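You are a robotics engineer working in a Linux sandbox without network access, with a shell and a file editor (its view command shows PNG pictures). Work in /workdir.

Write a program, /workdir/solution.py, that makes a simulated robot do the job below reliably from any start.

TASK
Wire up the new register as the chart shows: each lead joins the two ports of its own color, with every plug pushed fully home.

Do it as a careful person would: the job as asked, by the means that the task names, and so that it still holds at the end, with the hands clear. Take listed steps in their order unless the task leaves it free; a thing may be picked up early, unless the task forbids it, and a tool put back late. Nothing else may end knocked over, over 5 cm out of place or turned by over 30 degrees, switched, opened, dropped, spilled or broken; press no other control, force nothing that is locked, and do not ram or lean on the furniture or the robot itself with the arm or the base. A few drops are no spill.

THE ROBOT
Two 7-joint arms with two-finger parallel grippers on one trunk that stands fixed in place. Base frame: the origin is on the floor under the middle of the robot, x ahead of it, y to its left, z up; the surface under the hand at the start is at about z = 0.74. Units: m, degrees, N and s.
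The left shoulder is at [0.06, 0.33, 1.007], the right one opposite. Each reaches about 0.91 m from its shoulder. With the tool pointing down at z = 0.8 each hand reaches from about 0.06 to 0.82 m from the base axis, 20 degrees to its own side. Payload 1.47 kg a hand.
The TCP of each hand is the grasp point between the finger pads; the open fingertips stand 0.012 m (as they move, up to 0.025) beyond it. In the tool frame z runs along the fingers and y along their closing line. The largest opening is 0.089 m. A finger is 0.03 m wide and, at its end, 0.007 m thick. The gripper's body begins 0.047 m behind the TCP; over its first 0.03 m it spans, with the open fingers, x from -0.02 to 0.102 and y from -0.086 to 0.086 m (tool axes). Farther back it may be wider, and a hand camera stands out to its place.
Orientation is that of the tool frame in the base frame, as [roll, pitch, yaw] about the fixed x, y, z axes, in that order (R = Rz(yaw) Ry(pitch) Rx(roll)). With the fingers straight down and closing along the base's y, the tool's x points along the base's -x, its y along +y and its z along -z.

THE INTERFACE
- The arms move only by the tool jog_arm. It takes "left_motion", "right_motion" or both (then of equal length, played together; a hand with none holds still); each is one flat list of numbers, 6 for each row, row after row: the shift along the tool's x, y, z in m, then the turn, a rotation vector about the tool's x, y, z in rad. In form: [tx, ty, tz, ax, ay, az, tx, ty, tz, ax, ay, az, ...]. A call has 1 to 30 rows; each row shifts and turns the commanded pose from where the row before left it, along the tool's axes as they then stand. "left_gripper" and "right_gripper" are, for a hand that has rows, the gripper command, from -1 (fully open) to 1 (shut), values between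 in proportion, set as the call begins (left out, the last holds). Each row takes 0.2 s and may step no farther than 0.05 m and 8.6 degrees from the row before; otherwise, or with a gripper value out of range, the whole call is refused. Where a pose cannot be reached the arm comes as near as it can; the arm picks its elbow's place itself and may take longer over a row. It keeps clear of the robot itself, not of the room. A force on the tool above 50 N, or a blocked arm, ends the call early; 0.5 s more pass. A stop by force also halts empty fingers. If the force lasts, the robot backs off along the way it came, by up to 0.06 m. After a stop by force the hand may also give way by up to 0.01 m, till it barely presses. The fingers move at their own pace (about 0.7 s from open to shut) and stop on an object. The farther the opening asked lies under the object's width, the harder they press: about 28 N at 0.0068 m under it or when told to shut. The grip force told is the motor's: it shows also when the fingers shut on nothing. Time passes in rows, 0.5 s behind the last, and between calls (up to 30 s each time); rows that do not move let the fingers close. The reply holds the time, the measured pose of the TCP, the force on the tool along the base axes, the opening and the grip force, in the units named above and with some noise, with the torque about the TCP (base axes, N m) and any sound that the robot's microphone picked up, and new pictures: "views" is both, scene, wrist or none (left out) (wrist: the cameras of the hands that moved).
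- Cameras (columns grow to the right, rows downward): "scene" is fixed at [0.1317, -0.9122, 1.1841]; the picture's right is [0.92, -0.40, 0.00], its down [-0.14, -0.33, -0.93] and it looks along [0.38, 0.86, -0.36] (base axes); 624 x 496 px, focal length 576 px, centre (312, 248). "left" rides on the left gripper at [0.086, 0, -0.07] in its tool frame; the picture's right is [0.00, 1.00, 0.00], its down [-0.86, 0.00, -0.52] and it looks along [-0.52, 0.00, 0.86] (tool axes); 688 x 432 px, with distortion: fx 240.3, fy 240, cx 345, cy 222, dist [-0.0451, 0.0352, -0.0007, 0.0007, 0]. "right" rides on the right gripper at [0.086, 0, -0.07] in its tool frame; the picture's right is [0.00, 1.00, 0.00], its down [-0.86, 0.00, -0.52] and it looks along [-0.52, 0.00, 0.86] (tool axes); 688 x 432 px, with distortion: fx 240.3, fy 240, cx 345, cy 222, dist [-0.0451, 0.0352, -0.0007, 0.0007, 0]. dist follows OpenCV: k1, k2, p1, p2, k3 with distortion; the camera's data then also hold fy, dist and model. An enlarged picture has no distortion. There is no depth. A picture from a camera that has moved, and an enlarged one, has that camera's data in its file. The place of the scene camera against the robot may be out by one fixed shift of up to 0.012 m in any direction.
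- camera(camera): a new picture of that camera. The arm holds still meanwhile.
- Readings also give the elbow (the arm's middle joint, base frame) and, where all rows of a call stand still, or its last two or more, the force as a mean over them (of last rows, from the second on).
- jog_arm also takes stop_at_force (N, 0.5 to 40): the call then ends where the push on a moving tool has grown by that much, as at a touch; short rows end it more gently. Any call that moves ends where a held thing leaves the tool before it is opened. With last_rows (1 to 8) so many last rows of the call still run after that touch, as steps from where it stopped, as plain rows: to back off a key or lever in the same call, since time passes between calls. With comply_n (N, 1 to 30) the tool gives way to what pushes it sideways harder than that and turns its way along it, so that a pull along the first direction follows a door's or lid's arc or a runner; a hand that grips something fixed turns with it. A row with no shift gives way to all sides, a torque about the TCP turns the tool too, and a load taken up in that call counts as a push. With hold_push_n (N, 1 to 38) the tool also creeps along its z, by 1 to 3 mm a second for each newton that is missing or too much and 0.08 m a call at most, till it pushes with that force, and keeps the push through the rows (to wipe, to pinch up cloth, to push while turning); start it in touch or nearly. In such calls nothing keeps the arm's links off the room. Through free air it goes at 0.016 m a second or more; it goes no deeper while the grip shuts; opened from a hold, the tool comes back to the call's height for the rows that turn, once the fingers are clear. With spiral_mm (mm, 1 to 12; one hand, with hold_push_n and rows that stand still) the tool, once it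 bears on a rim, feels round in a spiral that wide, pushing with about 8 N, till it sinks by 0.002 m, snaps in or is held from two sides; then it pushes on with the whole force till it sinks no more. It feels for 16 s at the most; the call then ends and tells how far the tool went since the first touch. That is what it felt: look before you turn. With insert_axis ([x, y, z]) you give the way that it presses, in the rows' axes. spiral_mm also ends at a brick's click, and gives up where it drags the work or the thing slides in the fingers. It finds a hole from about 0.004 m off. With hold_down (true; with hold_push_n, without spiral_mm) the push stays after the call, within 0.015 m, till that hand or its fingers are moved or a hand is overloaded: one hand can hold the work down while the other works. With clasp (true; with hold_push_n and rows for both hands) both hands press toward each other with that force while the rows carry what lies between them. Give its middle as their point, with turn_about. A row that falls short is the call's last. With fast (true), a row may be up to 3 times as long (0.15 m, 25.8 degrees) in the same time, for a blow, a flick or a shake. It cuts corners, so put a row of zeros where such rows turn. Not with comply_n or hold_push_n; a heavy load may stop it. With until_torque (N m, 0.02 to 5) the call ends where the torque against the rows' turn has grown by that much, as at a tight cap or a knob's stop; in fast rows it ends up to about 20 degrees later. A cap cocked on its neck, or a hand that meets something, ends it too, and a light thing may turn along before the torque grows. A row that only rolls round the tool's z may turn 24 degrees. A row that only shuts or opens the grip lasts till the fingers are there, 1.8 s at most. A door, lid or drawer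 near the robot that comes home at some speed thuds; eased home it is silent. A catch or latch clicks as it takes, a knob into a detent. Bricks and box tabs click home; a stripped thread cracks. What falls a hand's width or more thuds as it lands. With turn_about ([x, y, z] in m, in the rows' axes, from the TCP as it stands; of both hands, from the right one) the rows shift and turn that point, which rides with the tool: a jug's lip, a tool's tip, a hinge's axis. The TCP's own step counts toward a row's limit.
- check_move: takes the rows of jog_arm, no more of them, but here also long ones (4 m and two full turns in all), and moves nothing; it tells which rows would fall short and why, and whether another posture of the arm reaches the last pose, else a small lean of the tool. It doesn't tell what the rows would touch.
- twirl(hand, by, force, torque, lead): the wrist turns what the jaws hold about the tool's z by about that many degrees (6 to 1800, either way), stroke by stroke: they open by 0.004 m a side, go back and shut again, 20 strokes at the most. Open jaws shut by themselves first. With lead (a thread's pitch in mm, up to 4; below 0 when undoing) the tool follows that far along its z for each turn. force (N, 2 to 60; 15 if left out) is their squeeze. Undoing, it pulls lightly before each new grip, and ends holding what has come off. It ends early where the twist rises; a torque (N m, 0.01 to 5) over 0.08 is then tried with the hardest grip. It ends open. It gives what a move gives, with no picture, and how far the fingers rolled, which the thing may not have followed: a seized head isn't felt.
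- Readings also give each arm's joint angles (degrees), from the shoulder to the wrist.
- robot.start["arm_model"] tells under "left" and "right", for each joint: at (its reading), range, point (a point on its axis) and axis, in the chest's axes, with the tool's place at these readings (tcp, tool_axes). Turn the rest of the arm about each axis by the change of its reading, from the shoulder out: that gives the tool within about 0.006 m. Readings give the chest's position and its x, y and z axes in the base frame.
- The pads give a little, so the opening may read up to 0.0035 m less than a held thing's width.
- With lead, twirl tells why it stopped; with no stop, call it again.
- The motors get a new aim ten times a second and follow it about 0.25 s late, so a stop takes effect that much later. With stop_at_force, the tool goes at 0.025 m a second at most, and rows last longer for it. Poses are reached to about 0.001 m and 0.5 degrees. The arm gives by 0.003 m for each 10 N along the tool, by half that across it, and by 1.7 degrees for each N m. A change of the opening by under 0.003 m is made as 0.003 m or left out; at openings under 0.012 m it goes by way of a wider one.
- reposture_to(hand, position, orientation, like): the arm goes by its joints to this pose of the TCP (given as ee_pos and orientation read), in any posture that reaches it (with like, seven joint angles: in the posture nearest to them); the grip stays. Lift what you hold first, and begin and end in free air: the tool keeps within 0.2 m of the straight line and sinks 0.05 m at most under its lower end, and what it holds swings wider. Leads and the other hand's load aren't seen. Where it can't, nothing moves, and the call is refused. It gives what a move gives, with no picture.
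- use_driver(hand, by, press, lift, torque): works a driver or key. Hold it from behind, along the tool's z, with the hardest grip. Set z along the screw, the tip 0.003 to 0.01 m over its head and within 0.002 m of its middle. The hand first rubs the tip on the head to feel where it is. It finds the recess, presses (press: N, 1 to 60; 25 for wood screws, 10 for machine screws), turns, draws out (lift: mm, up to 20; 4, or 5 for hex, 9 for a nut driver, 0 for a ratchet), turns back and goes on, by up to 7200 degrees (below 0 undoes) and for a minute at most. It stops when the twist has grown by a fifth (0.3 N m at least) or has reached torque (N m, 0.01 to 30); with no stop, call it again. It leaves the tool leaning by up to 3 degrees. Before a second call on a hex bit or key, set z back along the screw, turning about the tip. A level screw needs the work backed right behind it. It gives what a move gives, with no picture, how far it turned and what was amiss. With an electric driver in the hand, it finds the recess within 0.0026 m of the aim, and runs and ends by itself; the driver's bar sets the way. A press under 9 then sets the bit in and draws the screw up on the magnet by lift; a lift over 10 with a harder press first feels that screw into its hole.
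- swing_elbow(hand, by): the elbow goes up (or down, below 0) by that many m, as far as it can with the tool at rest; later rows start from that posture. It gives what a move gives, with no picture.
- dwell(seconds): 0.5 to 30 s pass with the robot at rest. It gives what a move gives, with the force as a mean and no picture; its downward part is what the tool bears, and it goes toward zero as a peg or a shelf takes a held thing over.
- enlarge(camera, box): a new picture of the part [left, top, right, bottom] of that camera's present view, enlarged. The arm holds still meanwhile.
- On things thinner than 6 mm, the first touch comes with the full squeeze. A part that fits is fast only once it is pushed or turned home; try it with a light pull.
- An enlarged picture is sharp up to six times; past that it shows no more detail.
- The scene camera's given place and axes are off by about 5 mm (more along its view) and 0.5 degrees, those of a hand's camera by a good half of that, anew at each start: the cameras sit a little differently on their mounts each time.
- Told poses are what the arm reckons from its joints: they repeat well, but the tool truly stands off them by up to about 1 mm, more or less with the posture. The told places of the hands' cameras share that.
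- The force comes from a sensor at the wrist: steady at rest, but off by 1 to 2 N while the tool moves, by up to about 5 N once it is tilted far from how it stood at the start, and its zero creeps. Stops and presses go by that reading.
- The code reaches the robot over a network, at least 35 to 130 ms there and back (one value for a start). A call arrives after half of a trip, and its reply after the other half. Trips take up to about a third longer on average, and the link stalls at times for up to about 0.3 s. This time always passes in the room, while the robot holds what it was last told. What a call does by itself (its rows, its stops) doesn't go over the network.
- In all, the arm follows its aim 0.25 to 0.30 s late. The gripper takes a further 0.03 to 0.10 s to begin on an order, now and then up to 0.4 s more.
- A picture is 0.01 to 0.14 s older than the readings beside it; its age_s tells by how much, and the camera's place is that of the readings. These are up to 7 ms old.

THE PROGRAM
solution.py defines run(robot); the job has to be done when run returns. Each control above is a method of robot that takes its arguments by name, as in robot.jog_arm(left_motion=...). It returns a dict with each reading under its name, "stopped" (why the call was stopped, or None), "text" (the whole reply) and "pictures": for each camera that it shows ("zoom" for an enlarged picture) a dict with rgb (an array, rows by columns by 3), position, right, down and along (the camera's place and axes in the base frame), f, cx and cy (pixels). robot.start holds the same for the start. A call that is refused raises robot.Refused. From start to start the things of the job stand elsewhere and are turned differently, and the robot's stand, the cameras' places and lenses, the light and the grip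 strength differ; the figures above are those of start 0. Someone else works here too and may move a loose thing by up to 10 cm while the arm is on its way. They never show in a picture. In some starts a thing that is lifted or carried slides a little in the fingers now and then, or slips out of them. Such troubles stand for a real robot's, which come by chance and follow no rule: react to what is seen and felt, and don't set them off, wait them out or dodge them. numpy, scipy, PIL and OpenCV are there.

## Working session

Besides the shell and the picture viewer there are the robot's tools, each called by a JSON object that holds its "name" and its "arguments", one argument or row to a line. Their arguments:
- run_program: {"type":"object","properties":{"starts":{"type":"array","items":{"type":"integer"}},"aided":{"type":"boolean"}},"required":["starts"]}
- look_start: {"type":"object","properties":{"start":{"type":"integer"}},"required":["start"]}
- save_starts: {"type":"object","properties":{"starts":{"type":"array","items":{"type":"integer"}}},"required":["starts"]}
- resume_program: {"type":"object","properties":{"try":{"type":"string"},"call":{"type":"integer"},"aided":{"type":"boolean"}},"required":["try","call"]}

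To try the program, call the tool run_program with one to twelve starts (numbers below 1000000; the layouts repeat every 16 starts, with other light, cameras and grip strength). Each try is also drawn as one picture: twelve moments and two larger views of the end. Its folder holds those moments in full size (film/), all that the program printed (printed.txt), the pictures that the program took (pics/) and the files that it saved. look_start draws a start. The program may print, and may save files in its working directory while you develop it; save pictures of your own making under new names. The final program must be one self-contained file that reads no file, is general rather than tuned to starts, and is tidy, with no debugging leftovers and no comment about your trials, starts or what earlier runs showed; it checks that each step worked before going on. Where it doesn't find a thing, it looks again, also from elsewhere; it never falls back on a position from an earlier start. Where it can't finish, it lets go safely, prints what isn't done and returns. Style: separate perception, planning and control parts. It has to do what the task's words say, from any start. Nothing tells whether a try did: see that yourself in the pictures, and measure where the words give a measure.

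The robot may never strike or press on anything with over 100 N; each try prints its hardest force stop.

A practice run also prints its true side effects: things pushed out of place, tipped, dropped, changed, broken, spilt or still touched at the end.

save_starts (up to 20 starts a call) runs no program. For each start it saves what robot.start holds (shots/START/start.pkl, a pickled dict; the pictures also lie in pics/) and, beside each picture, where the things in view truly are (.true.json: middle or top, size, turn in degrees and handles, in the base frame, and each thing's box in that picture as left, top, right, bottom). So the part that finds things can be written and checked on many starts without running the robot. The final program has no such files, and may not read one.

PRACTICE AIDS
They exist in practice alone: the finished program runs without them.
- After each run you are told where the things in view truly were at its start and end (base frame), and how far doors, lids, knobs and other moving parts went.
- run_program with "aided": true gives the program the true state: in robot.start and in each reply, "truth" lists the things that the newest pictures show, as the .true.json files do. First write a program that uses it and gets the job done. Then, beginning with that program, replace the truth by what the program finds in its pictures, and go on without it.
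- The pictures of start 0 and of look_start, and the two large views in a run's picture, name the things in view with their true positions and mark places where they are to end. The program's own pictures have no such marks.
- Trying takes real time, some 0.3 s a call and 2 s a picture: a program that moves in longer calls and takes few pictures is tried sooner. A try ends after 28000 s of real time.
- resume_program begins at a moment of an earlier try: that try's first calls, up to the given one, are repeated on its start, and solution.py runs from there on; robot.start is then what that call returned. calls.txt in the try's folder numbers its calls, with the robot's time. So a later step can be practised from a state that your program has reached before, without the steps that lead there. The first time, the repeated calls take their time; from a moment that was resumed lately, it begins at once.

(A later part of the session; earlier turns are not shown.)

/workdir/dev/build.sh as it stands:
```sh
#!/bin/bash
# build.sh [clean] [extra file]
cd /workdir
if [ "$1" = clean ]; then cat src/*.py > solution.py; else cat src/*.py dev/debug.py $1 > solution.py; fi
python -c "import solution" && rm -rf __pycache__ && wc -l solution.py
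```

```bash
cd /workdir; sed -n 330,670p src/40_plan.py
```

```text
    shifts = [slide + rise * Z for slide in (0, grip.slide) for rise in (0, 0.03, HOVER)]
    return all(is_clear(row, grip.tool.moved(shift), grip.opening) for shift in shifts)


def skewed_grips(row, plug, grips):
    """The grips; those for which the devices leave the hand no room are turned more squarely to them."""
    heading = wrap(2 * (plug.pose.yaw - row.yaw)) / 2
    return [grip if grip.is_on_cable or has_room(row.ahead(-0.003), grip)
            else replace(grip, skew=-np.clip(heading, -SKEW, SKEW), cost=grip.cost + 0.4) for grip in grips]


def body_grip(plug, **style):
    return Grip(plug.pose.ahead(-GRIP_SETBACK), SHAPES[plug.colour].width, **style)


def cable_grips(cable, index, cost):
    """The two grips at a point of a cable, wide enough for its bend there."""
    bend = (sag(cable, index, 2) + sag(cable, index, 3)) / 2
    grip = Grip(cable_pose(cable, index).moved(bend / 2), CABLE + 0.003 + np.linalg.norm(bend),
                cable[max(index - 6, 0):index + 7], index * CABLE_STEP, rise=-0.0015, cost=cost)
    return [grip, replace(grip, is_reversed=True)]


def inserting_grips(plug, **style):
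    if plug.is_hidden or plug.on_side:
        return []
    cost = 2.5 * rests_on_cable(plug)
    return [body_grip(plug, tilt=5, cost=cost, **style), body_grip(plug, tilt=13, cost=cost + 0.4, **style)]


def moving_grips(plug):
    """Grips on the body, high up if it is to be rolled off its side, and on the cable."""
    grips = []
    if not plug.is_hidden:
        grip = body_grip(plug, rise=0.008) if plug.on_side else body_grip(plug, cost=1.5 * rests_on_cable(plug))
        grips += [grip, replace(grip, is_reversed=True, cost=grip.cost + 0.2)]
    for index in (4, 6, 8, 11, 14, 18, 22, 27, 32, 38):
        if index + 3 < len(plug.cable):
            grips += cable_grips(plug.cable, index, 0.2 + 0.04 * index + 2 * plug.on_side)
    return grips


def usable(row, plug, grips):
    """Those of the grips that the hand has room for, with the cost of what lies in their way."""
    for grip in skewed_grips(row, plug, grips):
        grip, cost = best_entry(row, plug, grip)
        if cost < BLOCKED and is_over_table(row, grip.spot.p):
            yield replace(grip, cost=grip.cost + cost)


# ----------------------------------------------------------------------------
# Planning: places
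# ----------------------------------------------------------------------------

def mate_of(thing, things):
    return next((other for other in things if other.colour == thing.colour and other is not thing), None)


def of_colour(things, colour):
    return [thing for thing in things if thing.colour == colour]


def port_side(port, ports):
    """1 for the left one of a colour's two ports, -1 for the right one."""
    return 1 if port.pose.p[1] > mate_of(port, ports).pose.p[1] else -1


def end_side(plug, plugs):
    """1 if the plug is the left end of its lead's loop, looking the way that it points, else -1."""
    def leftness(end, other):
        headings = np.unwrap(azimuth(np.diff(end.cable, axis=0)), period=360)
        bend = np.clip((headings[-1] - headings[0]) / 150, -1, 1) if len(headings) else 0
        return bend - (np.clip(end.pose.local(other.pose.p)[1] / 0.03, -1, 1) if other else 0)

    mate = mate_of(plug, plugs)
    return 1 if leftness(plug, mate) > (leftness(mate, plug) if mate else 0) else -1


def outwardness(row, port):
    return abs(row.local(port.pose.p)[1])


def lies_astray(row, plug, ports):
    """Whether a lead lies on the other half of the table than its ports."""
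    home = np.mean([row.local(port.pose.p)[1] for port in of_colour(ports, plug.colour)])
    return np.sign(home) * row.local(bend_of(plug))[1] < -0.1


def overhang(row, place):
    """How far a place lies beyond the table's edge, or nearly so."""
    return max(0, -row.local(place)[0] - TABLE_DEPTH + 0.03)


def loop_depth(anchor, place):
    """How far from the devices a lead can reach that has one plug in this port and the other one at this place."""
    x, y, _ = anchor.pose.local(place)
    return (np.sqrt(max((LEAD_LENGTH + 2 * HALF_BODY) ** 2 - y ** 2, 0)) - x) / 2


def turn_into(port, ports, pose):
    """The turn that lines a plug up with its port and leaves the lead in a plain loop."""
    bias = 45 * port_side(port, ports)
    return -(wrap(pose.yaw - port.pose.yaw - bias) + bias)


def insertion(plug, grip, port, ports, kind=Insertion):
    """A lead's first plug goes low round the bend, and its second one as high as the cable lets it."""
    job = kind(plug, grip, plug.pose, port.seat, turn_into(port, ports, plug.pose), port=port)
    anchor = mate_of(port, ports)
    if not anchor.filled:
        return replace(job, pivot=bend_of(plug) if len(plug.cable) > 30 else None)
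    span = max(np.linalg.norm(place - anchor.pose.p) for place in (plug.pose.p, port.pose.ahead(-LANE).p))
    height = np.sqrt(max((0.8 * LEAD_LENGTH) ** 2 - span ** 2, 0))
    return replace(job, rise=np.clip(height, HOVER, HIGH_CARRY) - HOVER)


def cable_course(plug, port, ports):
    """Points along the line on which a lead will roughly lie once this plug is in its port."""
    anchor = mate_of(port, ports)
    corners = [port.pose.p, port.pose.ahead(-0.07).p, bend_of(plug)]
    if anchor.filled:
        half_span = np.linalg.norm(port.pose.p - anchor.pose.p) / 2
        reach = 0.04 + np.sqrt(max((LEAD_LENGTH / 2 - 0.015) ** 2 - half_span ** 2, 0))
        corners[2:] = [port.pose.toward(anchor.pose, 0.5).ahead(-reach).p, anchor.pose.ahead(-0.07).p]
    return np.vstack([np.linspace(start, end, 20) for start, end in zip(corners, corners[1:])])


def crowding(place, course):
    """From 1 for a plug right under a cable's course to 0 for one well off it."""
    return np.exp(-(np.linalg.norm((course - place)[:, :2], axis=1).min() / 0.035) ** 2)


def has_slack(job, anchor):
    """Whether a lead, which may have a plug in this port, is long enough for a move."""
    if not anchor.filled or not job.grip.is_on_cable:
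        return True
    collar, grip = anchor.seat.ahead(-HALF_BODY - COLLAR).p, job.grip
    length = LEAD_LENGTH - 0.05 - grip.way
    ends = grip.spot.ahead(-DRAW), job.target @ job.start.inverse() @ grip.spot
    return all(np.linalg.norm(end.p - collar) < max(length, np.linalg.norm(grip.spot.p - collar)) for end in ends)


def clutter_at(tables, colour, pose):
    """How much of the room for a plug at this pose, and for the fingers round it, other leads take up."""
    table = nearest_table(tables, pose.p)
    around = grid(np.arange(-0.04, 0.036, 0.004), np.arange(-0.028, 0.0281, 0.004), CABLE)
    return table.at(table.others[colour], Pose(pose.at_height(TABLE_Z).p, turn("z", pose.yaw)).apply(around)).mean()


def shift_to_free_place(row, tables, colour, pose):
    """The level shift that takes a held plug to a near place where it can be laid down."""
    _, y, z = row.local(pose.p)
    places = row.apply(grid(np.arange(-0.22, -0.089, 0.02), y + np.arange(-0.08, 0.081, 0.02), z)).reshape(-1, 3)
    return min(places - pose.p, key=lambda shift: 12 * clutter_at(tables, colour, pose.moved(shift)) + 4 * np.linalg.norm(shift))


def nearby_places(row, plug, port, ports, step):
    """Places about a step from a plug that keep its lead on the table: (cost, pose, the turn to get there)."""
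    anchor, bend, whole_turn = mate_of(port, ports), bend_of(plug), turn_into(port, ports, plug.pose)
    _, across, height = row.local(plug.pose.p)
    for x, y in itertools.product(np.arange(-0.24, -0.089, 0.025), across + np.arange(-0.21, 0.211, 0.03)):
        spot = row.apply([x, y, height])
        distance = np.linalg.norm(spot - plug.pose.p)
        if anchor.filled and np.linalg.norm(spot - anchor.pose.p) > 0.8 * LEAD_LENGTH:
            continue
        for turned in np.array([0, 0.4, 0.7, 1]) * whole_turn:
            pose = Pose(spot, plug.pose.turned(turned).R)
            if anchor.filled:
                excess = loop_depth(anchor, spot) - 0.23
            else:
                excess = overhang(row, pose.apply(plug.pose.local(bend))) - overhang(row, bend)
            if distance > 0.03 or abs(turned) > 30 or plug.on_side:
                cost = 5 * abs(distance - step) + abs(turned) / 300 + 5 * max(0, x + 0.125) + 15 * max(0, excess)
                yield cost, pose, turned


def outstretched_places(plug, port, ports):
    """The same for places at which the lead lies straight, so far to the side that it can't pull its other plug out."""
    collar = mate_of(port, ports).seat.ahead(-HALF_BODY - COLLAR).at_height(plug.pose.p[2])
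    for degrees in range(98, 121, 3):
        pose = collar.turned(degrees * port_side(port, ports)).ahead(LEAD_LENGTH - 0.01)
        yield 0, pose, turn_into(port, ports, plug.pose) - turn_into(port, ports, pose)


def resting_places(row, plug, port, ports, tables, places):
    """The freest of these places from which a hand could plug the plug in: (that job, the turn to get there)."""
    places = [(cost + 12 * clutter_at(tables, plug.colour, pose), pose, turned) for cost, pose, turned in places
              if abs(row.local(pose.p)[1]) < TABLE_HALF_LENGTH - 0.07]
    ranked = []
    for cost, pose, turned in sorted(places, key=lambda place: place[0]):
        moved = replace(plug, pose=pose, cable=plug.cable[:0])
        for job in itertools.islice(with_hands(row, insertion(moved, body_grip(moved, tilt=5), port, ports)), 1):
            ranked.append((cost + job.cost, job, turned))
        if len(ranked) == 60:
            break
    return [(job, turned) for _, job, turned in sorted(ranked, key=lambda entry: entry[0])]


# ----------------------------------------------------------------------------
# Planning: what to do next
# ----------------------------------------------------------------------------

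class Planner:
    """Chooses jobs, and remembers what went wrong. `is_possible` tells whether an arm can follow a job's path.

    Jobs are offered as options (cost, jobs), to which each job adds its own cost. The cheapest possible one is done.
    """

    MOVING_COST = 1.3

    def __init__(self, row, ports, is_possible):
        self.row, self.ports, self.is_possible = row, ports, is_possible
        self.failed, self.on_their_sides = [], []
        self.strays = {}  # for each stray lead's colour, how far to the side of the robot it first lay
        self.detours, self.rolls, self.setbacks_in_a_row = Counter(), Counter(), Counter()

    def note(self, job, setback):
        colour = job.plug.colour
        self.setbacks_in_a_row[colour] = self.setbacks_in_a_row[colour] + 1 if setback else 0
        job = replace(job, plug=replace(job.plug, table=None))
        if setback:
            self.failed.append(job)
        if isinstance(setback, LiesOnItsSide):
            self.on_their_sides.append(job.plug)
        elif job.plug.on_side:
            self.rolls[colour] += 1
        elif setback or not isinstance(job, Insertion):
            self.detours[colour] += 1

    def is_begun(self, colour):
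        return any(port.filled for port in of_colour(self.ports, colour))

    def needs_towing(self, colour):
        return colour in self.strays and not self.is_begun(colour)

    def port_for(self, plug):
        """The outer one of a lead's ports comes first, so that the middle of the table stays open."""
        free = [port for port in of_colour(self.ports, plug.colour) if not port.filled]
        return max(free, key=lambda port: outwardness(self.row, port))

    def grips(self, plug, grips):
        """The usable grips. Each costs more for every time that it has failed."""
        return [replace(grip, cost=grip.cost + 1.2 * sum(old.grip.is_near(grip) for old in self.failed))
                for grip in usable(self.row, plug, grips)]

    def inserting_options(self, plug, port):
        reach = SECOND_TOW if any(map(self.is_begun, self.strays)) else FIRST_TOW
        kind = functools.partial(Tow, reach=reach) if self.needs_towing(plug.colour) else Insertion
        for grip in self.grips(plug, inserting_grips(plug, backing_cost=0.2 if kind is Insertion else 0.8)):
            for job in with_hands(self.row, insertion(plug, grip, port, self.ports, kind)):
                failures = sum(getattr(old, "port", None) is port and old.side == job.side for old in self.failed)
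                yield grip.cost + 0.2 * failures, [job]

    def moving_options(self, plug, port, tables, kind, grips, candidates):
        """Moves of this kind, with one of the grips, to the best of the candidate places."""
        @functools.cache
        def places():
            ranked = resting_places(self.row, plug, port, self.ports, tables, candidates)[:12]
            return list(itertools.islice((place for place in ranked if self.is_possible(place[0])), 3))

        def jobs(grip):
            sense = port_side(port, self.ports) * (-1) ** self.rolls[plug.colour]
            roll = Pose(np.zeros(3), turn("x", ROLL * sense * (plug.on_side and not grip.is_on_cable)))
            for number, (following, turned) in enumerate(places()):
                for job in with_hands(self.row, kind(plug, grip, plug.pose, following.start @ roll, turned)):
                    if has_slack(job, mate_of(port, self.ports)):
                        yield replace(job, cost=0.3 * job.cost + 0.2 * number)

        return [(self.MOVING_COST + grip.cost, jobs(grip)) for grip in grips]

    def shifting_options(self, plug, port, tables):
        """Moves to a place nearby, the farther the more has been tried, or out to the lead's full length."""
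        grips, tries = self.grips(plug, moving_grips(plug)), self.detours[plug.colour] + self.rolls[plug.colour]
        nearby = nearby_places(self.row, plug, port, self.ports, 0.03 * min(tries, 4))
        yield from self.moving_options(plug, port, tables, PlugMove, grips, nearby)
        if self.is_begun(plug.colour) and plug.on_side:
            grips = [replace(grip, cost=grip.cost - 1) for grip in grips if not grip.is_on_cable]
            yield from self.moving_options(plug, port, tables, Straightening, grips, outstretched_places(plug, port, self.ports))

    def hauling_options(self, plug, port):
        for grip in self.grips(plug, moving_grips(plug)):
            _, y, height = self.row.local(grip.spot.p)
            toward = self.row.local(mate_of(port, self.ports).pose.p)[1] - y
            for share in (0.5, 0.2, 0.8):
                target = Pose(self.row.apply([-0.13, y + share * toward, height]), grip.spot.R)
                yield grip.cost, with_hands(self.row, Haul(plug, grip, grip.spot, target, 0))

    def order_cost(self, plug, port, plugs):
        """What speaks against taking this plug next.

        A lead with one plug in cannot slide off the table, so first plugs go first. Stray leads come next, the one
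        farther from the robot first, while the way along the devices is still open. The second plugs follow, from the
        back to the front.
        """
        cost = 0.4 * self.detours[plug.colour] + self.setbacks_in_a_row[plug.colour]
        if not self.is_begun(plug.colour):
            cost += 1.5 * (end_side(plug, plugs) != port_side(port, self.ports))
        if plug.colour in self.strays:
            return cost + (14 - 4 * (self.strays[plug.colour] == max(self.strays.values())) if self.needs_towing(plug.colour) else 6)
        course, depth = cable_course(plug, port, self.ports), -self.row.local(plug.pose.p)[0]
        cost += 2 * sum(crowding(other.pose.p, course) for other in plugs
                        if other.colour != plug.colour and other.colour not in self.strays)
        cost += min(100 * covered_length(plug), 1)
        return cost + (20 + 8 * depth if self.is_begun(plug.colour) else -3 * depth)

    def options(self, plug, plugs, tables):
        plug.on_side = any(old.colour == plug.colour and np.linalg.norm(old.pose.p - plug.pose.p) < 0.012
                           for old in self.on_their_sides)
        port = self.port_for(plug)
        if plug.is_hidden and not is_over_table(self.row, plug.pose.ahead(0.03).p):
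            options = self.hauling_options(plug, port)
        else:
            options = [*self.shifting_options(plug, port, tables), *self.inserting_options(plug, port)]
        order_cost = self.order_cost(plug, port, plugs)
        return [(order_cost + cost, jobs) for cost, jobs in options]

    def cheapest(self, options):
        """The cheapest job that is possible. Of those that are much alike, only a few are tried."""
        numbers, tried = itertools.count(), Counter()
        heap = sorted((cost, next(numbers), jobs) for cost, jobs in options)
        while heap:
            cost, _, entry = heapq.heappop(heap)
            if not isinstance(entry, PlugMove):
                for job in entry:
                    heapq.heappush(heap, (cost + job.cost, next(numbers), job))
                continue
            kind = entry.plug.colour, entry.side, entry.reaching_turn > 0, *np.round(entry.target.p / 0.05)
            tried[kind] += 1
            if tried[kind] <= 2 and self.is_possible(entry):
                return entry
        return None

    def choose(self, plugs, tables):
        """The next job, or None."""
        for plug in plugs:
            if not self.is_begun(plug.colour) and lies_astray(self.row, plug, self.ports):
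                self.strays.setdefault(plug.colour, abs(plug.pose.p[1]))
        return self.cheapest(option for plug in plugs for option in self.options(plug, plugs, tables))
```

```bash
cd /workdir; cat src/50_control.py
```

```text
# ----------------------------------------------------------------------------
# Control: the arms
# ----------------------------------------------------------------------------

def rows_along(path):
    return [np.r_[start.local(end.p), start.turn_to(end)] for start, end in zip(path, path[1:])]


def motions(rows):
    """The arguments for these rows of each hand, filled up to one length."""
    count = max(map(len, rows.values()))
    return {f"{side}_motion": np.vstack([*own, np.zeros((count - len(own), 6))]).ravel().tolist()
            for side, own in rows.items()}


class Arms:
    """Both arms, with the latest readings."""

    def __init__(self, robot):
        self.robot, self.readings = robot, robot.start
        self.arm = {side: Arm(self, side) for side in SIDES}

    def jog(self, rows, opening=None, **options):
        """Plays rows, given by side. Returns whether they all ran."""
        grippers = {f"{side}_gripper": max(1 - 2 * gap / FULL_OPENING, -1) for side, gap in (opening or {}).items()}
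        for first in range(0, max(map(len, rows.values())), 30):
            part = {side: own[first:first + 30] for side, own in rows.items()}
            self.readings = self.robot.jog_arm(**motions(part), **grippers, **options)
            if self.readings["stopped"]:
                return False
        return True

    def follow(self, paths, opening=None, pace=1.0, **options):
        rows = {side: rows_along(subdivide([self.arm[side].pose, *path], 0.046 * pace, 8.2 * pace))
                for side, path in paths.items()}
        return self.jog(rows, opening, **options)

    def can_follow(self, paths):
        rows = {side: rows_along([self.arm[side].pose, *path]) for side, path in paths.items()}
        try:
            return "fall short" not in self.robot.check_move(**motions(rows))["text"]
        except self.robot.Refused:
            return False


class Arm:
    """One arm, with its gripper and its camera."""

    def __init__(self, arms, side):
        self.arms, self.side = arms, side
        self.lens, self.lens_pose = View(arms.readings["pictures"][side]), self.pose
        self.mount, self.gains = np.zeros(4), np.ones(3)
        self.wrist_sense = np.sign(arms.readings["arm_model"][side]["axis"][-1][2])
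        self.easy_posture = None

    def read(self, name):
        return np.array(self.arms.readings[f"{self.side}_{name}"], float)

    @property
    def pose(self):
        return Pose(self.read("ee_pos"), turn("xyz", self.read("orientation")))

    @property
    def force(self):
        return self.read("wrist_force")

    @property
    def width(self):
        return float(self.read("gripper_width"))

    @property
    def heard_snap(self):
        return "snap" in self.arms.readings.get("heard", "")

    @property
    def unwinding(self):
        """The turn about the vertical that brings the wrist to the middle of its range."""
        return -self.wrist_sense * self.read("joint angles")[-1]

    def follow(self, path, opening=None, **options):
        return self.arms.follow({self.side: path}, None if opening is None else {self.side: opening}, **options)

    def feel_along(self, path, force):
        """Follows a path till a force of this size stops the hand and stays. Returns whether it got to the end."""
        rest, width = self.force, self.width
        poses = subdivide([self.pose, *path], 0.045, 8)[1:]
        for _ in range(4):
            if self.follow(poses, stop_at_force=force):
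                return True
            gaps = [np.dot(self.pose.gap_to(pose), (1, 0.002)) for pose in poses]
            if np.linalg.norm(self.force - rest) > 0.5 * force or self.width < width - 0.002 or gaps[-1] < 0.0025:
                break
            poses = poses[min(np.argmin(gaps) + 1, len(poses) - 1):]
        return False

    def nudge(self, shift, rotation=np.zeros(3), **options):
        """Moves the arm's aim by one small step, given in the base's axes."""
        R = self.pose.R
        return self.arms.jog({self.side: [np.r_[shift @ R, rotation @ R]]}, **options)

    def set_opening(self, opening):
        self.arms.jog({self.side: [np.zeros(6)] * 2}, {self.side: opening})

    def view(self, picture):
        return View(picture, self.mount, self.gains)

    def picture(self):
        return self.arms.robot.camera(camera=self.side)["pictures"][self.side]

    def enlarged(self, points):
        """An enlarged picture that takes in these points."""
        pixels = self.lens.project(self.lens_pose.apply(self.pose.local(points.reshape(-1, 3))))
        pixels = np.clip(pixels, 0, self.lens.rgb.shape[1::-1])
        box = np.r_[np.floor(pixels.min(0)), np.ceil(pixels.max(0))].astype(int).tolist()
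        return self.arms.robot.enlarge(camera=self.side, box=box)["pictures"]["zoom"]


# ----------------------------------------------------------------------------
# Control: looking
# ----------------------------------------------------------------------------

GOOD_FIT = 0.85
WIDE_OPEN = {side: FULL_OPENING for side in SIDES}
OVERVIEWS = ((0.0, 0.0), (-0.05, -0.10), (0.02, 0.12), (-0.09, 0.04))  # shifts of the cameras: ahead and outward


def calibrate(arms):
    """Finds each camera's colour cast and true mount from its open fingers, seen against the table."""
    round_the_fingertips = [(0.045, 0.07, 0.03), (0.045, -0.07, 0.03), (-0.025, 0.06, 0.0), (-0.025, -0.06, 0.0)]
    best_fit = dict.fromkeys(SIDES, 0.0)
    for x, y in ((0.30, 0.22), (0.24, 0.12), (0.26, 0.32), (0.22, 0.40)):
        arms.follow({side: [camera_pose((x, y * OUTWARD[side], TABLE_Z + 0.34), 0, -12)] for side in SIDES}, WIDE_OPEN)
        for side, arm in arms.arm.items():
            if best_fit[side] < GOOD_FIT:
                picture = arm.enlarged(arm.pose.apply(round_the_fingertips))
                mount, fit = camera_mount(picture, arm.pose, arm.width)
                if fit > best_fit[side]:
                    best_fit[side], arm.mount, arm.gains = fit, mount, colour_gains(picture)
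        if min(best_fit.values()) >= GOOD_FIT:
            return


def survey(arms):
    """Looks at the devices' fronts from more and more places till all ports are found. Returns them and their row."""
    views, found = [], None
    for x, left, right in ((0.30, 0.22, -0.32), (0.36, 0.05, -0.48), (0.36, 0.36, -0.14), (0.26, 0.14, -0.24)):
        places = {"left": (x, left, TABLE_Z + 0.31), "right": (x, right, TABLE_Z + 0.31)}
        arms.follow({side: [camera_pose(place, 0, 20)] for side, place in places.items()})
        views += [arm.view(arm.picture()) for arm in arms.arm.values()]
        found = find_ports(views)
        if found and len(found[0]) == 2 * len(SHAPES):
            break
    return found


def look_over_table(arms, row, ports, shift):
    """Brings both hands to their overviews, in their usual postures, and maps the table."""
    def path(arm):
        drawn_back = in_lane(row, arm.pose.at_height(max(arm.pose.p[2], TABLE_Z + 0.13)), 0.14)
        return [drawn_back, *swing(drawn_back, goals[arm.side], arm.unwinding)]

    goals = {side: overview_pose(row, side, shift) for side in SIDES}
    if not arms.follow({side: path(arm) for side, arm in arms.arm.items()}, WIDE_OPEN):
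        for arm in arms.arm.values():
            get_clear(arm, row)
        arms.follow({side: path(arm) for side, arm in arms.arm.items()}, WIDE_OPEN)
    for side, arm in arms.arm.items():
        joints = arm.read("joint angles")
        distance, degrees = arm.pose.gap_to(goals[side])
        if arm.easy_posture is None:
            arm.easy_posture = joints
        if distance > 0.02 or degrees > 8 or np.abs(joints - arm.easy_posture).max() > 30:
            orientation = Rotation.from_matrix(goals[side].R).as_euler("xyz", degrees=True)
            try:
                arms.readings = arms.robot.reposture_to(hand=side, position=goals[side].p.tolist(),
                                                        orientation=orientation.tolist(), like=arm.easy_posture.tolist())
            except arms.robot.Refused:
                arm.follow([goals[side]])
    return map_table([arm.view(arm.picture()) for arm in arms.arm.values()], row, ports)


def take_stock(arms, row, ports, overview):
    """Maps the table. A port whose plug shows neither in this overview nor in the next counts as empty again."""
    tables = look_over_table(arms, row, ports, OVERVIEWS[overview])
    doubtful = [port for port in ports if port.filled and not holds_plug(tables, port)]
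    if not doubtful:
        return tables
    tables = look_over_table(arms, row, ports, OVERVIEWS[(overview + 1) % len(OVERVIEWS)])
    for port in doubtful:
        port.filled = holds_plug(tables, port)
    return look_over_table(arms, row, ports, OVERVIEWS[overview])


def look_at_grip(arm, row, ports, job):
    """The job, with its plug and its grip as the hand that hovers over them sees them."""
    plug, grip = job.plug, job.grip
    table = TableMap(arm.view(arm.enlarged(grip.spot.apply(grid((-0.075, 0.10), (-0.05, 0.05))))), row, ports)
    if grip.is_on_cable:
        shift = piece_shift(table, plug.colour, grip.piece)
        if shift is not None:
            return replace(job, plug=replace(plug, table=table), start=job.start.moved(shift),
                           grip=replace(grip, spot=grip.spot.moved(shift), piece=grip.piece + shift))
    else:
        for seen in sorted(find_plugs([table], plug.colour, 2), key=lambda seen: seen.pose.gap_to(plug.pose)):
            if np.all(np.less(seen.pose.gap_to(plug.pose), (0.02, 25))):
                return replace(job, plug=replace(seen, on_side=plug.on_side), start=seen.pose,
                               grip=replace(grip, spot=body_grip(seen).spot))
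    raise Setback("it is no longer where it lay")


def home_in(arm, row, ports, job):
    """Looks and shifts till the hand is right over the grip, and checks that the fingers have room."""
    for _ in range(3):
        aim, job = job.grip.spot, look_at_grip(arm, row, ports, job)
        grip, in_the_way = best_entry(row.ahead(0.003), job.plug, job.grip)
        if abs(aim.local(grip.spot.p)[1]) > 0.007 and has_room(row, grip):
            arm.follow([grip.tool.moved(HOVER * Z)])
            continue
        if in_the_way > min(2 + 1.5 * grip.cost, BLOCKED - 1):
            break
        if not grip.is_on_cable and is_hemmed_in(job.plug, grip):
            grip.rise, grip.spare = max(grip.rise, CABLE + 0.0005), 0.005 if isinstance(job, Insertion) else grip.spare
        return replace(job, grip=grip)
    raise Setback("there is no room for the fingers")


def look_at_held_plug(arm, colour, held, *places):
    """A view of the plug in the fingers and of these places, and the plug's pose in the tool's frame or None."""
    expected = arm.pose @ held
    view = arm.view(arm.enlarged(np.vstack([expected.ahead(-0.003).apply(body_corners((0.02, 0.014), -0.009)), *places])))
    plug = measure_held_plug(view, colour, expected)
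    return view, plug and arm.pose.inverse() @ plug


def look_at_port(arm, port, held):
    """Measures the port, if need be from beside where it was expected. Returns the held plug as seen, or None."""
    for across in (0, 0.01, -0.01):
        guess = replace(port, pose=port.pose.moved(across * port.pose.R[:, 1]))
        if across:
            arm.feel_along([guess.seat.ahead(-STAND_OFF) @ held.inverse()], TOUCH)
        view, seen = look_at_held_plug(arm, port.colour, held, guess.pose.p + 0.02 * Z)
        pose = measure_port(view, guess, SHAPES[port.colour].width)
        if pose:
            port.pose = pose
            break
    return seen


# ----------------------------------------------------------------------------
# Control: picking up, laying down and plugging in
# ----------------------------------------------------------------------------

TOUCH = 4.0             # ends a descent
SNAG = 6.0              # ends a carry
TUG = 12.0              # ends a tow
RIM_PUSH = 15.0         # a plug that has not begun to slide in by then stands on the rim
HARDEST_PUSH = 40.0
AIMS = 0.001 * np.array([(0, 1.2), (0, 3), (0, -1.5), (1.3, 1.2), (-1.3, 1.2), (0, -4)])  # across and up
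GIVE = np.array([0.0004, 0.00025, 0.00025])  # of the arm, in m per N: along a push and across it


def other_side(side):
    return SIDES[1 - SIDES.index(side)]


def hover(arms, row, job):
    """Brings the hand over the grip, while the other hand makes way."""
    arm, idle = arms.arm[job.side], other_side(job.side)
    path = job.approach_path(row, arm.pose)
    arms.follow({job.side: path, idle: [parking_pose(idle)]}, {job.side: job.grip.opening})
    if arm.pose.gap_to(path[-1])[0] > 0.01:
        raise Setback("the hand did not get over it")


def reach_down(arm, grip):
    """Brings the open fingers down to either side of what they are to grip."""
    over_cables = replace(grip, rise=max(grip.rise, CABLE + 0.0005)).tool
    landing = over_cables.moved(grip.slide)
    arm.follow([landing.at_height(arm.pose.p[2]), landing.moved(0.035 * Z)], grip.opening)
    if grip.entry and not (arm.feel_along([landing], TOUCH) and arm.feel_along([over_cables], SNAG)):
        raise Setback("the fingers were held back")
    if not arm.feel_along([grip.tool], TOUCH) and not grip.is_on_cable:
        arm.nudge(0.0005 * Z)
    rise = arm.pose.p[2] - replace(grip, rise=0).tool.p[2]
    if rise > 0.002 + (0 if grip.is_on_cable else max(grip.rise, CABLE)):
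        raise Setback("a finger came down on something")


def shut_on(arm, job):
    """Shuts the fingers and checks by their width what they hold."""
    arm.set_opening(0)
    shape, is_exact = SHAPES[job.plug.colour], isinstance(job, Insertion)
    if is_exact and not shape.is_round and abs(arm.width - shape.height) < 0.001:
        raise LiesOnItsSide("the plug lies on its side")
    if job.grip.is_on_cable:
        is_held = 0.001 < arm.width < CABLE + 0.002
    else:
        is_held = abs(arm.width - shape.width) < 0.0006 if is_exact else arm.width > shape.height - 0.002
    if not is_held:
        raise Setback("the fingers did not get a clean hold")


def take_hold(arm, job):
    """Grips, and grips again if a plug stands out too little to go home. Returns its pose in the tool's frame."""
    reach_down(arm, job.grip)
    shut_on(arm, job)
    if not isinstance(job, Insertion):
        return job.held
    held = Pose((arm.pose.inverse() @ job.gripped).p * (1, 0, 1), job.held.R)
    for _ in range(2):
        _, seen = look_at_held_plug(arm, job.plug.colour, held)
        if not seen or protrusion(seen) > 0.002:
            break
        arm.set_opening(arm.width + 0.005)
        arm.feel_along([arm.pose.moved((protrusion(seen) - protrusion(held)) * job.gripped.R[:, 0])], SNAG)
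        shut_on(arm, job)
    return held


def carry(arm, row, job, held):
    width, start, end = arm.width, arm.pose, job.end_pose(held)
    if arm.feel_along(job.lifting_path(start), SNAG):
        arm.feel_along(job.carrying_path(row, arm.pose, end), TUG if isinstance(job, Tow) else SNAG)
    if isinstance(job, Straightening) and arm.pose.gap_to(end)[0] < 0.13:
        arm.follow([end.moved(0.03 * Z)])
        arm.feel_along([end], TOUCH)
    if arm.width < width - 0.002:
        raise Setback("it slipped out of the fingers")
    if arm.pose.gap_to(end)[0] > 0.01:
        raise Setback("it was held back on the way")


def lay_down(arm, shift):
    """Moves what the hand holds aside by this shift and lowers it to the table."""
    arm.feel_along([arm.pose.at_height(max(arm.pose.p[2], TABLE_Z + FINGER_END + HOVER)).moved(shift)], SNAG)
    arm.feel_along([resting_on_table(arm.pose, arm.width + SPARE_OPENING, 0.005)], TOUCH)


def let_go(arm):
    """Opens the fingers, a little for a plug and more for a cable, and draws them straight off."""
    arm.set_opening(max(arm.width + SPARE_OPENING, 0.028 * (arm.width < 2 * CABLE)))
    arm.feel_along([arm.pose.moved(-0.035 * arm.pose.R[:, 2])], 2 * SNAG)


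def get_clear(arm, row):
    """Rises till no cable can hang on a finger unfelt. One that does is given slack and stripped off on the table."""
    for _ in range(4):
        low, rest = in_lane(row, arm.pose), arm.force
        if arm.feel_along([low, low.at_height(TABLE_Z + 0.28)], TOUCH):
            return
        pull = unit((arm.force - rest) * (1, 1, 0) + 1e-6 * row.R[:, 0])
        low = resting_on_table(in_lane(row, low.moved(0.04 * pull)), arm.width, 0.002)
        arm.feel_along([low], 2 * SNAG)
        arm.set_opening(0.05 if arm.width < 0.04 else 0.015)


def tip_in_port(arm, port, held):
    """Where the held plug's tip is, in the port's frame, and the turn that would line the plug up."""
    plug = arm.pose @ held
    tip = port.pose.local(plug.ahead(HALF_BODY + SHAPES[port.colour].tip).p)
    return tip, plug.R @ plug.turn_to(port.pose)


def line_up(arm, port, held):
    """Brings the tip to just before the hole in ever shorter steps, each of which takes out the last one's miss."""
    for gap in (0.007, 0.003):
        arm.follow([port.seat.ahead(-SHAPES[port.colour].tip - gap) @ held.inverse()], stop_at_force=TOUCH)


def push_home(arm, port, held):
    """Pushes step by step, giving way sideways. Returns whether the plug snapped in."""
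    rest, touched = arm.force, None
    for _ in range(45):
        tip, rotation = tip_in_port(arm, port, held)
        force = (arm.force - rest) @ port.pose.R
        if touched is None and -force[0] > 2.5:
            touched = tip[0]
        if -force[0] > HARDEST_PUSH or -force[0] > RIM_PUSH and tip[0] < touched + 0.001:
            break
        if tip[0] - (touched or 0) > SHAPES[port.colour].tip + 0.005:
            break
        step = -0.7 * tip if touched is None else 0.00012 * force
        step[0] = 0.0015 if touched is None else 0.002
        arm.nudge(port.pose.R @ step, 0.5 * rotation)
        if arm.heard_snap:
            arm.nudge(0.002 * port.pose.R[:, 0])
            unload(arm, rest)
            return True
    unload(arm, rest)
    return False


def unload(arm, rest):
    """Takes the arm's aim back till the hand hardly presses."""
    for _ in range(4):
        force = arm.force - rest
        if np.linalg.norm(force) < 4:
            return
        arm.nudge(GIVE * force)


def plug_in(arm, port, as_gripped):
    """Tries one aim after the other, as long as the plug lies straight in the fingers and stands out of them."""
    for across, up in AIMS:
        seen = look_at_port(arm, port, as_gripped)
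        held, aim = seen or as_gripped, replace(port, pose=port.pose @ Pose(np.array([0, across, up])))
        if protrusion(held) < -0.002:
            break
        line_up(arm, aim, held)
        if push_home(arm, aim, held):
            port.filled = True
            return
        has_turned = tip_in_port(arm, aim, held)[0][0] > SHAPES[port.colour].tip + 0.001
        arm.follow([port.seat.ahead(-STAND_OFF) @ held.inverse()])
        if has_turned or not seen:
            break
    raise Setback("the plug did not go in")


def do_job(arms, row, ports, tables, job):
    arm = arms.arm[job.side]
    hover(arms, row, job)
    job = home_in(arm, row, ports, job)
    try:
        held = take_hold(arm, job)
    except (Setback, arms.robot.Refused):
        let_go(arm)
        raise
    try:
        carry(arm, row, job, held)
        if isinstance(job, Insertion):
            plug_in(arm, job.port, held)
    except (Setback, arms.robot.Refused):
        if arm.width > 0.001:
            lay_down(arm, shift_to_free_place(row, tables, job.plug.colour, arm.pose @ held))
        let_go(arm)
        get_clear(arm, row)
        raise
    let_go(arm)
    if job.grip.is_on_cable:
        get_clear(arm, row)


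# ----------------------------------------------------------------------------
# The whole job
# ----------------------------------------------------------------------------

MOST_ROUNDS = 45


def wire_up(arms, row, ports):
    """Plugs in lead after lead, till the pictures show a plug in every port or nothing more can be done."""
    def is_possible(job):
        idle = other_side(job.side)
        return arms.can_follow({job.side: job.whole_path(row, arms.arm[job.side].pose), idle: [parking_pose(idle)]})

    planner, fruitless = Planner(row, ports, is_possible), 0
    for _ in range(MOST_ROUNDS):
        tables = take_stock(arms, row, ports, fruitless)
        if all(port.filled for port in ports):
            return
        job = planner.choose(loose_plugs(tables, ports), tables)
        fruitless = 0 if job else fruitless + 1
        if fruitless == len(OVERVIEWS):
            return
        if job:
            try:
                do_job(arms, row, ports, tables, job)
                planner.note(job, None)
            except (Setback, arms.robot.Refused) as setback:
                print(f"{job.plug.colour} lead: {setback}; looking again.")
                planner.note(job, setback)


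def run(robot):
    arms = Arms(robot)
    calibrate(arms)
    ports, row = survey(arms) or ([], None)
    ports = [port for port in ports if mate_of(port, ports)]
    if ports:
        wire_up(arms, row, ports)
    undone = [colour for colour in SHAPES if sum(port.filled for port in ports if port.colour == colour) < 2]
    print(f"Not done: the {', '.join(undone)} lead(s)." if undone else "All leads are plugged in.")
```

```bash
cd /workdir; cat /tmp/h1.py; echo ------; cat /tmp/s1.py; echo ------; cat dev/debug.py; echo -----; cat dev/res.py; cat dev/variant.py
```

```text
HANG = 0.36
@dataclass
class Hoist(PlugMove):
    tilt: float = 0.0
    def hanging(self, tool, spot_x, share=1.0):
        R = Rotation.from_rotvec(np.radians(share * self.tilt) * np.cross(Z, spot_x)).as_matrix() @ tool.R
        end = tool.apply([0, 0, FINGER_END])
        return Pose(end - FINGER_END * R[:, 2], R)
    def lifting_path(self, start):
        x = self.grip.spot.R[:, 0]
        return [start.moved(0.008 * Z), start.moved(0.04 * Z - 0.01 * x)]
    def carrying_path(self, row, lifted, end):
        x, X1 = self.grip.spot.R[:, 0], self.target.R[:, 0]
        def mid(p): return p.moved((np.clip(row.local(p.p)[0], -0.22, -0.14) - row.local(p.p)[0]) * row.R[:, 0])
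        up = self.hanging(mid(lifted.moved(-0.03 * x).at_height(TABLE_Z + HANG)), x)
        before = self.hanging(end.moved(0.30 * X1).at_height(TABLE_Z + HANG), X1)
        degrees = self.carrying_turn
        sw = [Pose(up.p + s * (before.p - up.p), up.turned(s * degrees).R) for s in np.linspace(0, 1, 7)[1:]]
        return [up, *sw, self.hanging(end.moved(0.25 * X1 + 0.26 * Z), X1), self.hanging(end.moved(0.09 * X1 + 0.15 * Z), X1, 0.7), end]
    def end_pose(self, held):
        return resting_on_table(self.target @ held.inverse(), self.grip.opening, 0.012)

def hoisting_options(planner, plug, tables, tilt):
    row = planner.row
    bend = bend_index(plug.cable)
    grips = [g for k in (5, 7, 9, 11) if bend - k + 3 < len(plug.cable) for g in cable_grips(plug.cable, bend - k, 0.15 * k)]
    home = np.sign(np.mean([row.local(p.pose.p)[1] for p in of_colour(planner.ports, plug.colour)]))
    zone = grid(np.arange(0.15, 0.33, 0.005), np.arange(-0.05, 0.051, 0.005), CABLE)
    places = []
    for x, y in itertools.product(np.arange(-0.22, -0.099, 0.02), home * np.arange(0.06, 0.25, 0.03)):
        pose = Pose(row.apply([x, y, CABLE / 2]), turn('z', row.yaw - 90 * home))
        t = nearest_table(tables, pose.ahead(0.24).p)
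        places.append((12 * t.at(t.others[plug.colour], pose.apply(zone)).mean() + 3 * abs(abs(y) - 0.18) + 3 * abs(x + 0.14), pose))
    places.sort(key=lambda p: p[0])
    for grip in planner.grips(plug, grips):
        for cost, pose in places[:6]:
            deg = wrap(pose.yaw - grip.spot.yaw - 180 * home) + 180 * home
            yield grip.cost + cost, with_hands(row, Hoist(plug, grip, grip.spot, pose, deg, tilt=tilt))

def _run(robot):
    arms = Arms(robot); calibrate(arms); ports, row = survey(arms)
    v = variant(row, 'h1' + signature()); LOG('VARIANT', v); print('variant', v, os.getcwd())
    def is_possible(job):
        idle = other_side(job.side)
        return arms.can_follow({job.side: job.whole_path(row, arms.arm[job.side].pose), idle: [parking_pose(idle)]})
    planner = Planner(row, ports, is_possible)
    tables = take_stock(arms, row, ports, 0); plugs = loose_plugs(tables, ports)
    job = planner.cheapest(o for p in of_colour(plugs, 'blue') for o in hoisting_options(planner, p, tables, 50 * (v % 2)))
    LOG('choose_job:', _job(job))
    if job:
        arm = arms.arm[job.side]
        try:
            hover(arms, row, job); job = home_in(arm, row, ports, job); held = take_hold(arm, job)
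            end = job.end_pose(held)
            arm.feel_along(job.lifting_path(arm.pose), SNAG)
            path = job.carrying_path(row, arm.pose, end)
            for part in (path[:1], path[1:7], path[7:9], path[9:]):
                arm.feel_along(part, TUG); robot.camera(camera='scene')
            let_go(arm); get_clear(arm, row)
        except Setback as e: print(e); let_go(arm)
    tables = take_stock(arms, row, ports, 0); plugs = loose_plugs(tables, ports)
------

def snap(arm, tag):
    arm.enlarged(arm.pose.apply(body_corners((0.09, 0.02), -0.04) + (0, 0, 0.03)))
    LOG('SNAP', tag, [(t['centre'], t['tilt'], t['foot_top_z']) for t in _true('green', arm.pose.p)], arm.width)
def _run(robot):
    arms, row, ports = _resume(robot)
    v = variant(row, 'curl')
    roll, over, heading = [(52, 52, -20), (-52, -52, -20), (52, 105, 0)][v]
    def is_possible(job):
        idle = other_side(job.side)
        return arms.can_follow({job.side: job.whole_path(row, arms.arm[job.side].pose), idle: [parking_pose(idle)]})
    planner = Planner(row, ports, is_possible)
    tables = take_stock(arms, row, ports, 0); plugs = loose_plugs(tables, ports)
    planner.on_their_sides += plugs
    job = planner.choose(plugs, tables); arm = arms.arm[job.side]
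    hover(arms, row, job); job = home_in(arm, row, ports, job); held = take_hold(arm, job); snap(arm, 'gripped')
    def tool(p, yaw, r, h): return resting_on_table(Pose(p, turn('z', yaw) @ turn('x', r)) @ held.inverse(), 0.025, h)
    T = job.target; goal = row.apply([-0.14, -0.02, 0])
    arm.feel_along([arm.pose.moved(0.08 * Z), tool(T.p, T.yaw, 0, 0.07), tool(T.ahead(0.09).p, T.yaw, 0, 0.07)], SNAG)
    first, last = tool(T.ahead(-0.01).p, T.yaw, over, 0.02), tool(goal, heading, over, 0.02)
    arm.feel_along([tool(T.p, T.yaw, 0, 0.07), first, *swing(first, last, heading - T.yaw)], 8); snap(arm, 'curled'); robot.camera(camera='scene')
    arm.feel_along([tool(goal, heading, roll, 0.02), tool(goal, heading, roll, 0.002)], TOUCH); snap(arm, 'down')
    let_go(arm); snap(arm, 'off')
    tables = take_stock(arms, row, ports, 0); plugs = loose_plugs(tables, ports)
------


# ======================= DEBUG WRAPPER (development only) =======================
import pickle, time, traceback
def LOG(*a):
    with open('log.txt', 'a') as f: print(*a, file=f)
def _r(v, n=1, k=1): return np.round(np.asarray(v, float) * k, n).tolist()
def _ps(p): return 'None' if p is None else f"{_r(p.p, 1, 1000)} {_r(Rotation.from_matrix(p.R).as_euler('xyz', degrees=True))}"
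class _Robot:
    def __init__(s, r): s.r, s.start, s.Refused, s.n, s.clock = r, r.start, r.Refused, 0, 0
    def __getattr__(s, name):
        def call(**kw):
            t0 = time.time()
            try: out = getattr(s.r, name)(**kw)
            except s.r.Refused as e:
                LOG('   REFUSED', name, e); raise
            s.n += 1; s.clock = out.get('clock', s.clock); s.truth = out.get('truth')
            opts = {k: (round(v, 3) if isinstance(v, float) else v) for k, v in kw.items() if 'motion' not in k}
            if name == 'check_move': LOG(f'   #{s.n} check', out['text'][:170].replace('\n', ' | '), f'{time.time()-t0:.1f}s')
            elif name in ('camera', 'enlarge'): LOG(f'   #{s.n} {name}', opts, [p['rgb'].shape for p in out['pictures'].values()])
            else:
                sides = [c for c in SIDES if c + '_motion' in kw or kw.get('hand') == c] or list(SIDES)
                rows = len(kw.get(sides[0] + '_motion', [])) // 6
                LOG(f'   #{s.n} t{s.clock} {name[:3]}{rows}', *(f"{c[0].upper()} {_r(out[c+'_ee_pos'],1,1000)} {_r(out[c+'_orientation'])} F{_r(out[c+'_wrist_force'])} w{out[c+'_gripper_width']*1000:.1f}" + (f" q{_r(out[c+'_joint angles'],0)}" if rows != 1 else '') for c in sides), opts or '', out.get('heard', ''), out['stopped'] or '')
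            return out
        return call
_DUMP = []
def _trace(name, show, dump=None):
    f = globals()[name]
    def g(*a, **k):
        t0 = time.process_time()
        try: out = f(*a, **k)
        except Setback as e:
            LOG(f'{name}: SETBACK {e}'); raise
        LOG(f'{name}:', show(out, *a), f'({time.process_time()-t0:.1f}s)')
        if dump: _DUMP.append(('easy' if name == 'look_over_table' else name, _R.n, dump(out, *a))); pickle.dump(_DUMP, open('dump.pkl', 'wb'))
        return out
    globals()[name] = g
def _pp(p): return (p.pose.p, p.pose.R)
def _pl(p): return f"{p.colour}{_r(p.pose.p[:2],0,1000)}h{p.pose.yaw:.0f}{'SIDE' if p.on_side else ''}{'HIDDEN' if p.is_hidden else ''}"
def _job(j): return 'None' if j is None else f"{j.side} {_pl(j.plug)} {'CABLE' if j.grip.is_on_cable else 'body'}{_r(j.grip.spot.p[:2],0,1000)} t{j.grip.tilt:.0f}{' rev' if j.grip.is_reversed else ''} e{j.grip.entry*1000:.0f} c{j.grip.cost:.2f} -> {type(j).__name__} {_r(j.target.p[:2],0,1000)}h{j.target.yaw:.0f} turns {j.reaching_turn:.0f} {j.carrying_turn:.0f} cost {j.cost:.2f}"
_trace('camera_mount', lambda o, *a: (_r(o[0][:3], 1, 1000), _r(o[0][3], 2), _r(o[1], 2)))
_trace('survey', lambda o, a: None if o is None else (_ps(o[1]), [(p.colour, _r(p.pose.p[:2], 1, 1000)) for p in o[0]]),
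       lambda o, a: dict(row=(o[1].p, o[1].R), ports=[(p.colour, *_pp(p)) for p in o[0]], cal={c: (m.mount, m.gains) for c, m in a.arm.items()}))
_trace('loose_plugs', lambda o, t, ports: ' '.join(map(_pl, o)) + ' filled ' + ' '.join(f'{p.colour[0]}{int(p.filled)}{int(holds_plug(t, p))}' for p in ports if p.filled or holds_plug(t, p)),
       lambda o, t, ports: dict(filled=[p.filled for p in ports], plugs=[(p.colour, *_pp(p), p.on_side, p.cable) for p in o]))
choose_job = Planner.choose; _trace('choose_job', lambda o, *a: _job(o)); Planner.choose = choose_job
_trace('look_at_grip', lambda o, arm, row, ports, j: _pl(o.plug) + f' obs {obstruction(o.plug, o.grip):.2f} moved ' + _ps(j.grip.spot.inverse() @ o.grip.spot))
_trace('take_hold', lambda o, arm, j: f'entry {j.grip.entry*1000:.0f} w {arm.width} z {arm.pose.p[2]} ' + _ps(o))
_trace('measure_held_plug', lambda o, v, c, e: _ps(o and e.inverse() @ o), lambda o, v, c, e: dict(colour=c, expected=(e.p, e.R), out=o and (o.p, o.R)))
_trace('measure_port', lambda o, v, p, g: _ps(o and p.pose.inverse() @ o) + ' at ' + _ps(o), lambda o, v, p, g: dict(colour=p.colour, port=_pp(p), out=o and (o.p, o.R)))
_trace('push_home', lambda o, arm, port, held, *a: f'{o} {port.colour} tip {_r(tip_in_port(arm, port, held)[0], 1, 1000)}')
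_trace('look_over_table', lambda o, *a: '', lambda o, arms, *a: {c: m.easy_posture for c, m in arms.arm.items()})
_trace('do_job', lambda o, *a: 'OK')
_run = run
def run(robot):
    global _R
    _R = _Robot(robot)
    try: _run(_R)
    except Exception:
        LOG(traceback.format_exc()); print(traceback.format_exc()[-600:])
    print('clock', _R.clock, 'calls', _R.n)
_look_held = look_at_held_plug
def _true(colour, p):
    T = [t for t in (_R.truth or []) if 'plug' in t['name'] and colour in t['name']]
    return sorted(T, key=lambda t: np.linalg.norm(np.array(t['centre']) - p))[:1]
def look_at_held_plug(arm, colour, held, *places):
    out = _look_held(arm, colour, held, *places)
    LOG('held_truth:', [(t['centre'], t['tilt'], t['foot_top_z']) for t in _true(colour, (arm.pose @ held).p)])
    return out
-----
"""res.py run:call:rounds ... [extra.py] : builds solution.py so that it goes on from those calls of earlier tries."""
import sys, pickle, base64, subprocess, numpy as np
st = pickle.load(open('/workdir/shots/0/start.pkl', 'rb'))
st = {k: v for k, v in st.items() if k not in ('text', 'truth')}
st['pictures'] = {c: {k: v for k, v in p.items() if k != 'rgb'} for c, p in st['pictures'].items()}
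B, extra = {}, ''
for a in sys.argv[1:]:
    if a.endswith('.py'): extra += open(a).read(); continue
    run, call, rounds = a.split(':'); run = run.replace('_', '_start')
    D = pickle.load(open(f'/workdir/runs/{run}/dump.pkl', 'rb'))
    S = [d for k, n, d in D if k == 'survey'][0]
    filled = [d for k, n, d in D if k == 'loose_plugs' and n <= int(call) + 3][-1]['filled']
    B[run.split('start')[1]] = S, filled, ([d for k, n, d in D if k == 'easy'] or [{}])[0], int(rounds)
blob = base64.b64encode(pickle.dumps((B, st))).decode()
open('/tmp/resume.py', 'w').write(f'''
import base64, os, re
def _resume(robot):
    global MOST_ROUNDS
    B, st = pickle.loads(base64.b64decode("{blob}"))
    S, filled, easy, MOST_ROUNDS = B[re.search(r'start(\\d+)', os.getcwd()).group(1)]
    for p in st['pictures'].values(): p['rgb'] = np.zeros((432, 688, 3), 'u1')
    now, robot.start = robot.start, st
    arms = Arms(robot); arms.readings = robot.dwell(seconds=0.5)
    for c, m in arms.arm.items(): m.mount, m.gains = np.r_[S['cal'][c][0], 0][:4], S['cal'][c][1]; m.easy_posture = easy.get(c)
    row = Pose(*S['row']); ports = [Port(c, Pose(p, R), f) for (c, p, R), f in zip(S['ports'], filled)]
    _DUMP.append(('survey', 0, S)); _DUMP.append(('easy', 0, easy))
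    return arms, row, ports
def _run(robot):
    arms, row, ports = _resume(robot)
    wire_up(arms, row, ports)
    print('open ports', [p.colour for p in ports if not p.filled])
''' + extra)
subprocess.run(['/workdir/dev/build.sh', '/tmp/resume.py'])

import os
def variant(row, tag):
    """0, 1, ... for the tries of one call that share a layout."""
    for k in range(20):
        try:
            os.mkdir(f'/tmp/variant_{tag}_{k}'); return k
        except FileExistsError: pass
def signature():
    t = [t for t in _R.start['truth'] if 'plug' in t['name']]
    t = sorted(t, key=lambda t: t['name'])
    return '_'.join(str(int(round(v * 50))) for x in t if 'blue' in x['name'] for v in x['centre'][:2])
```

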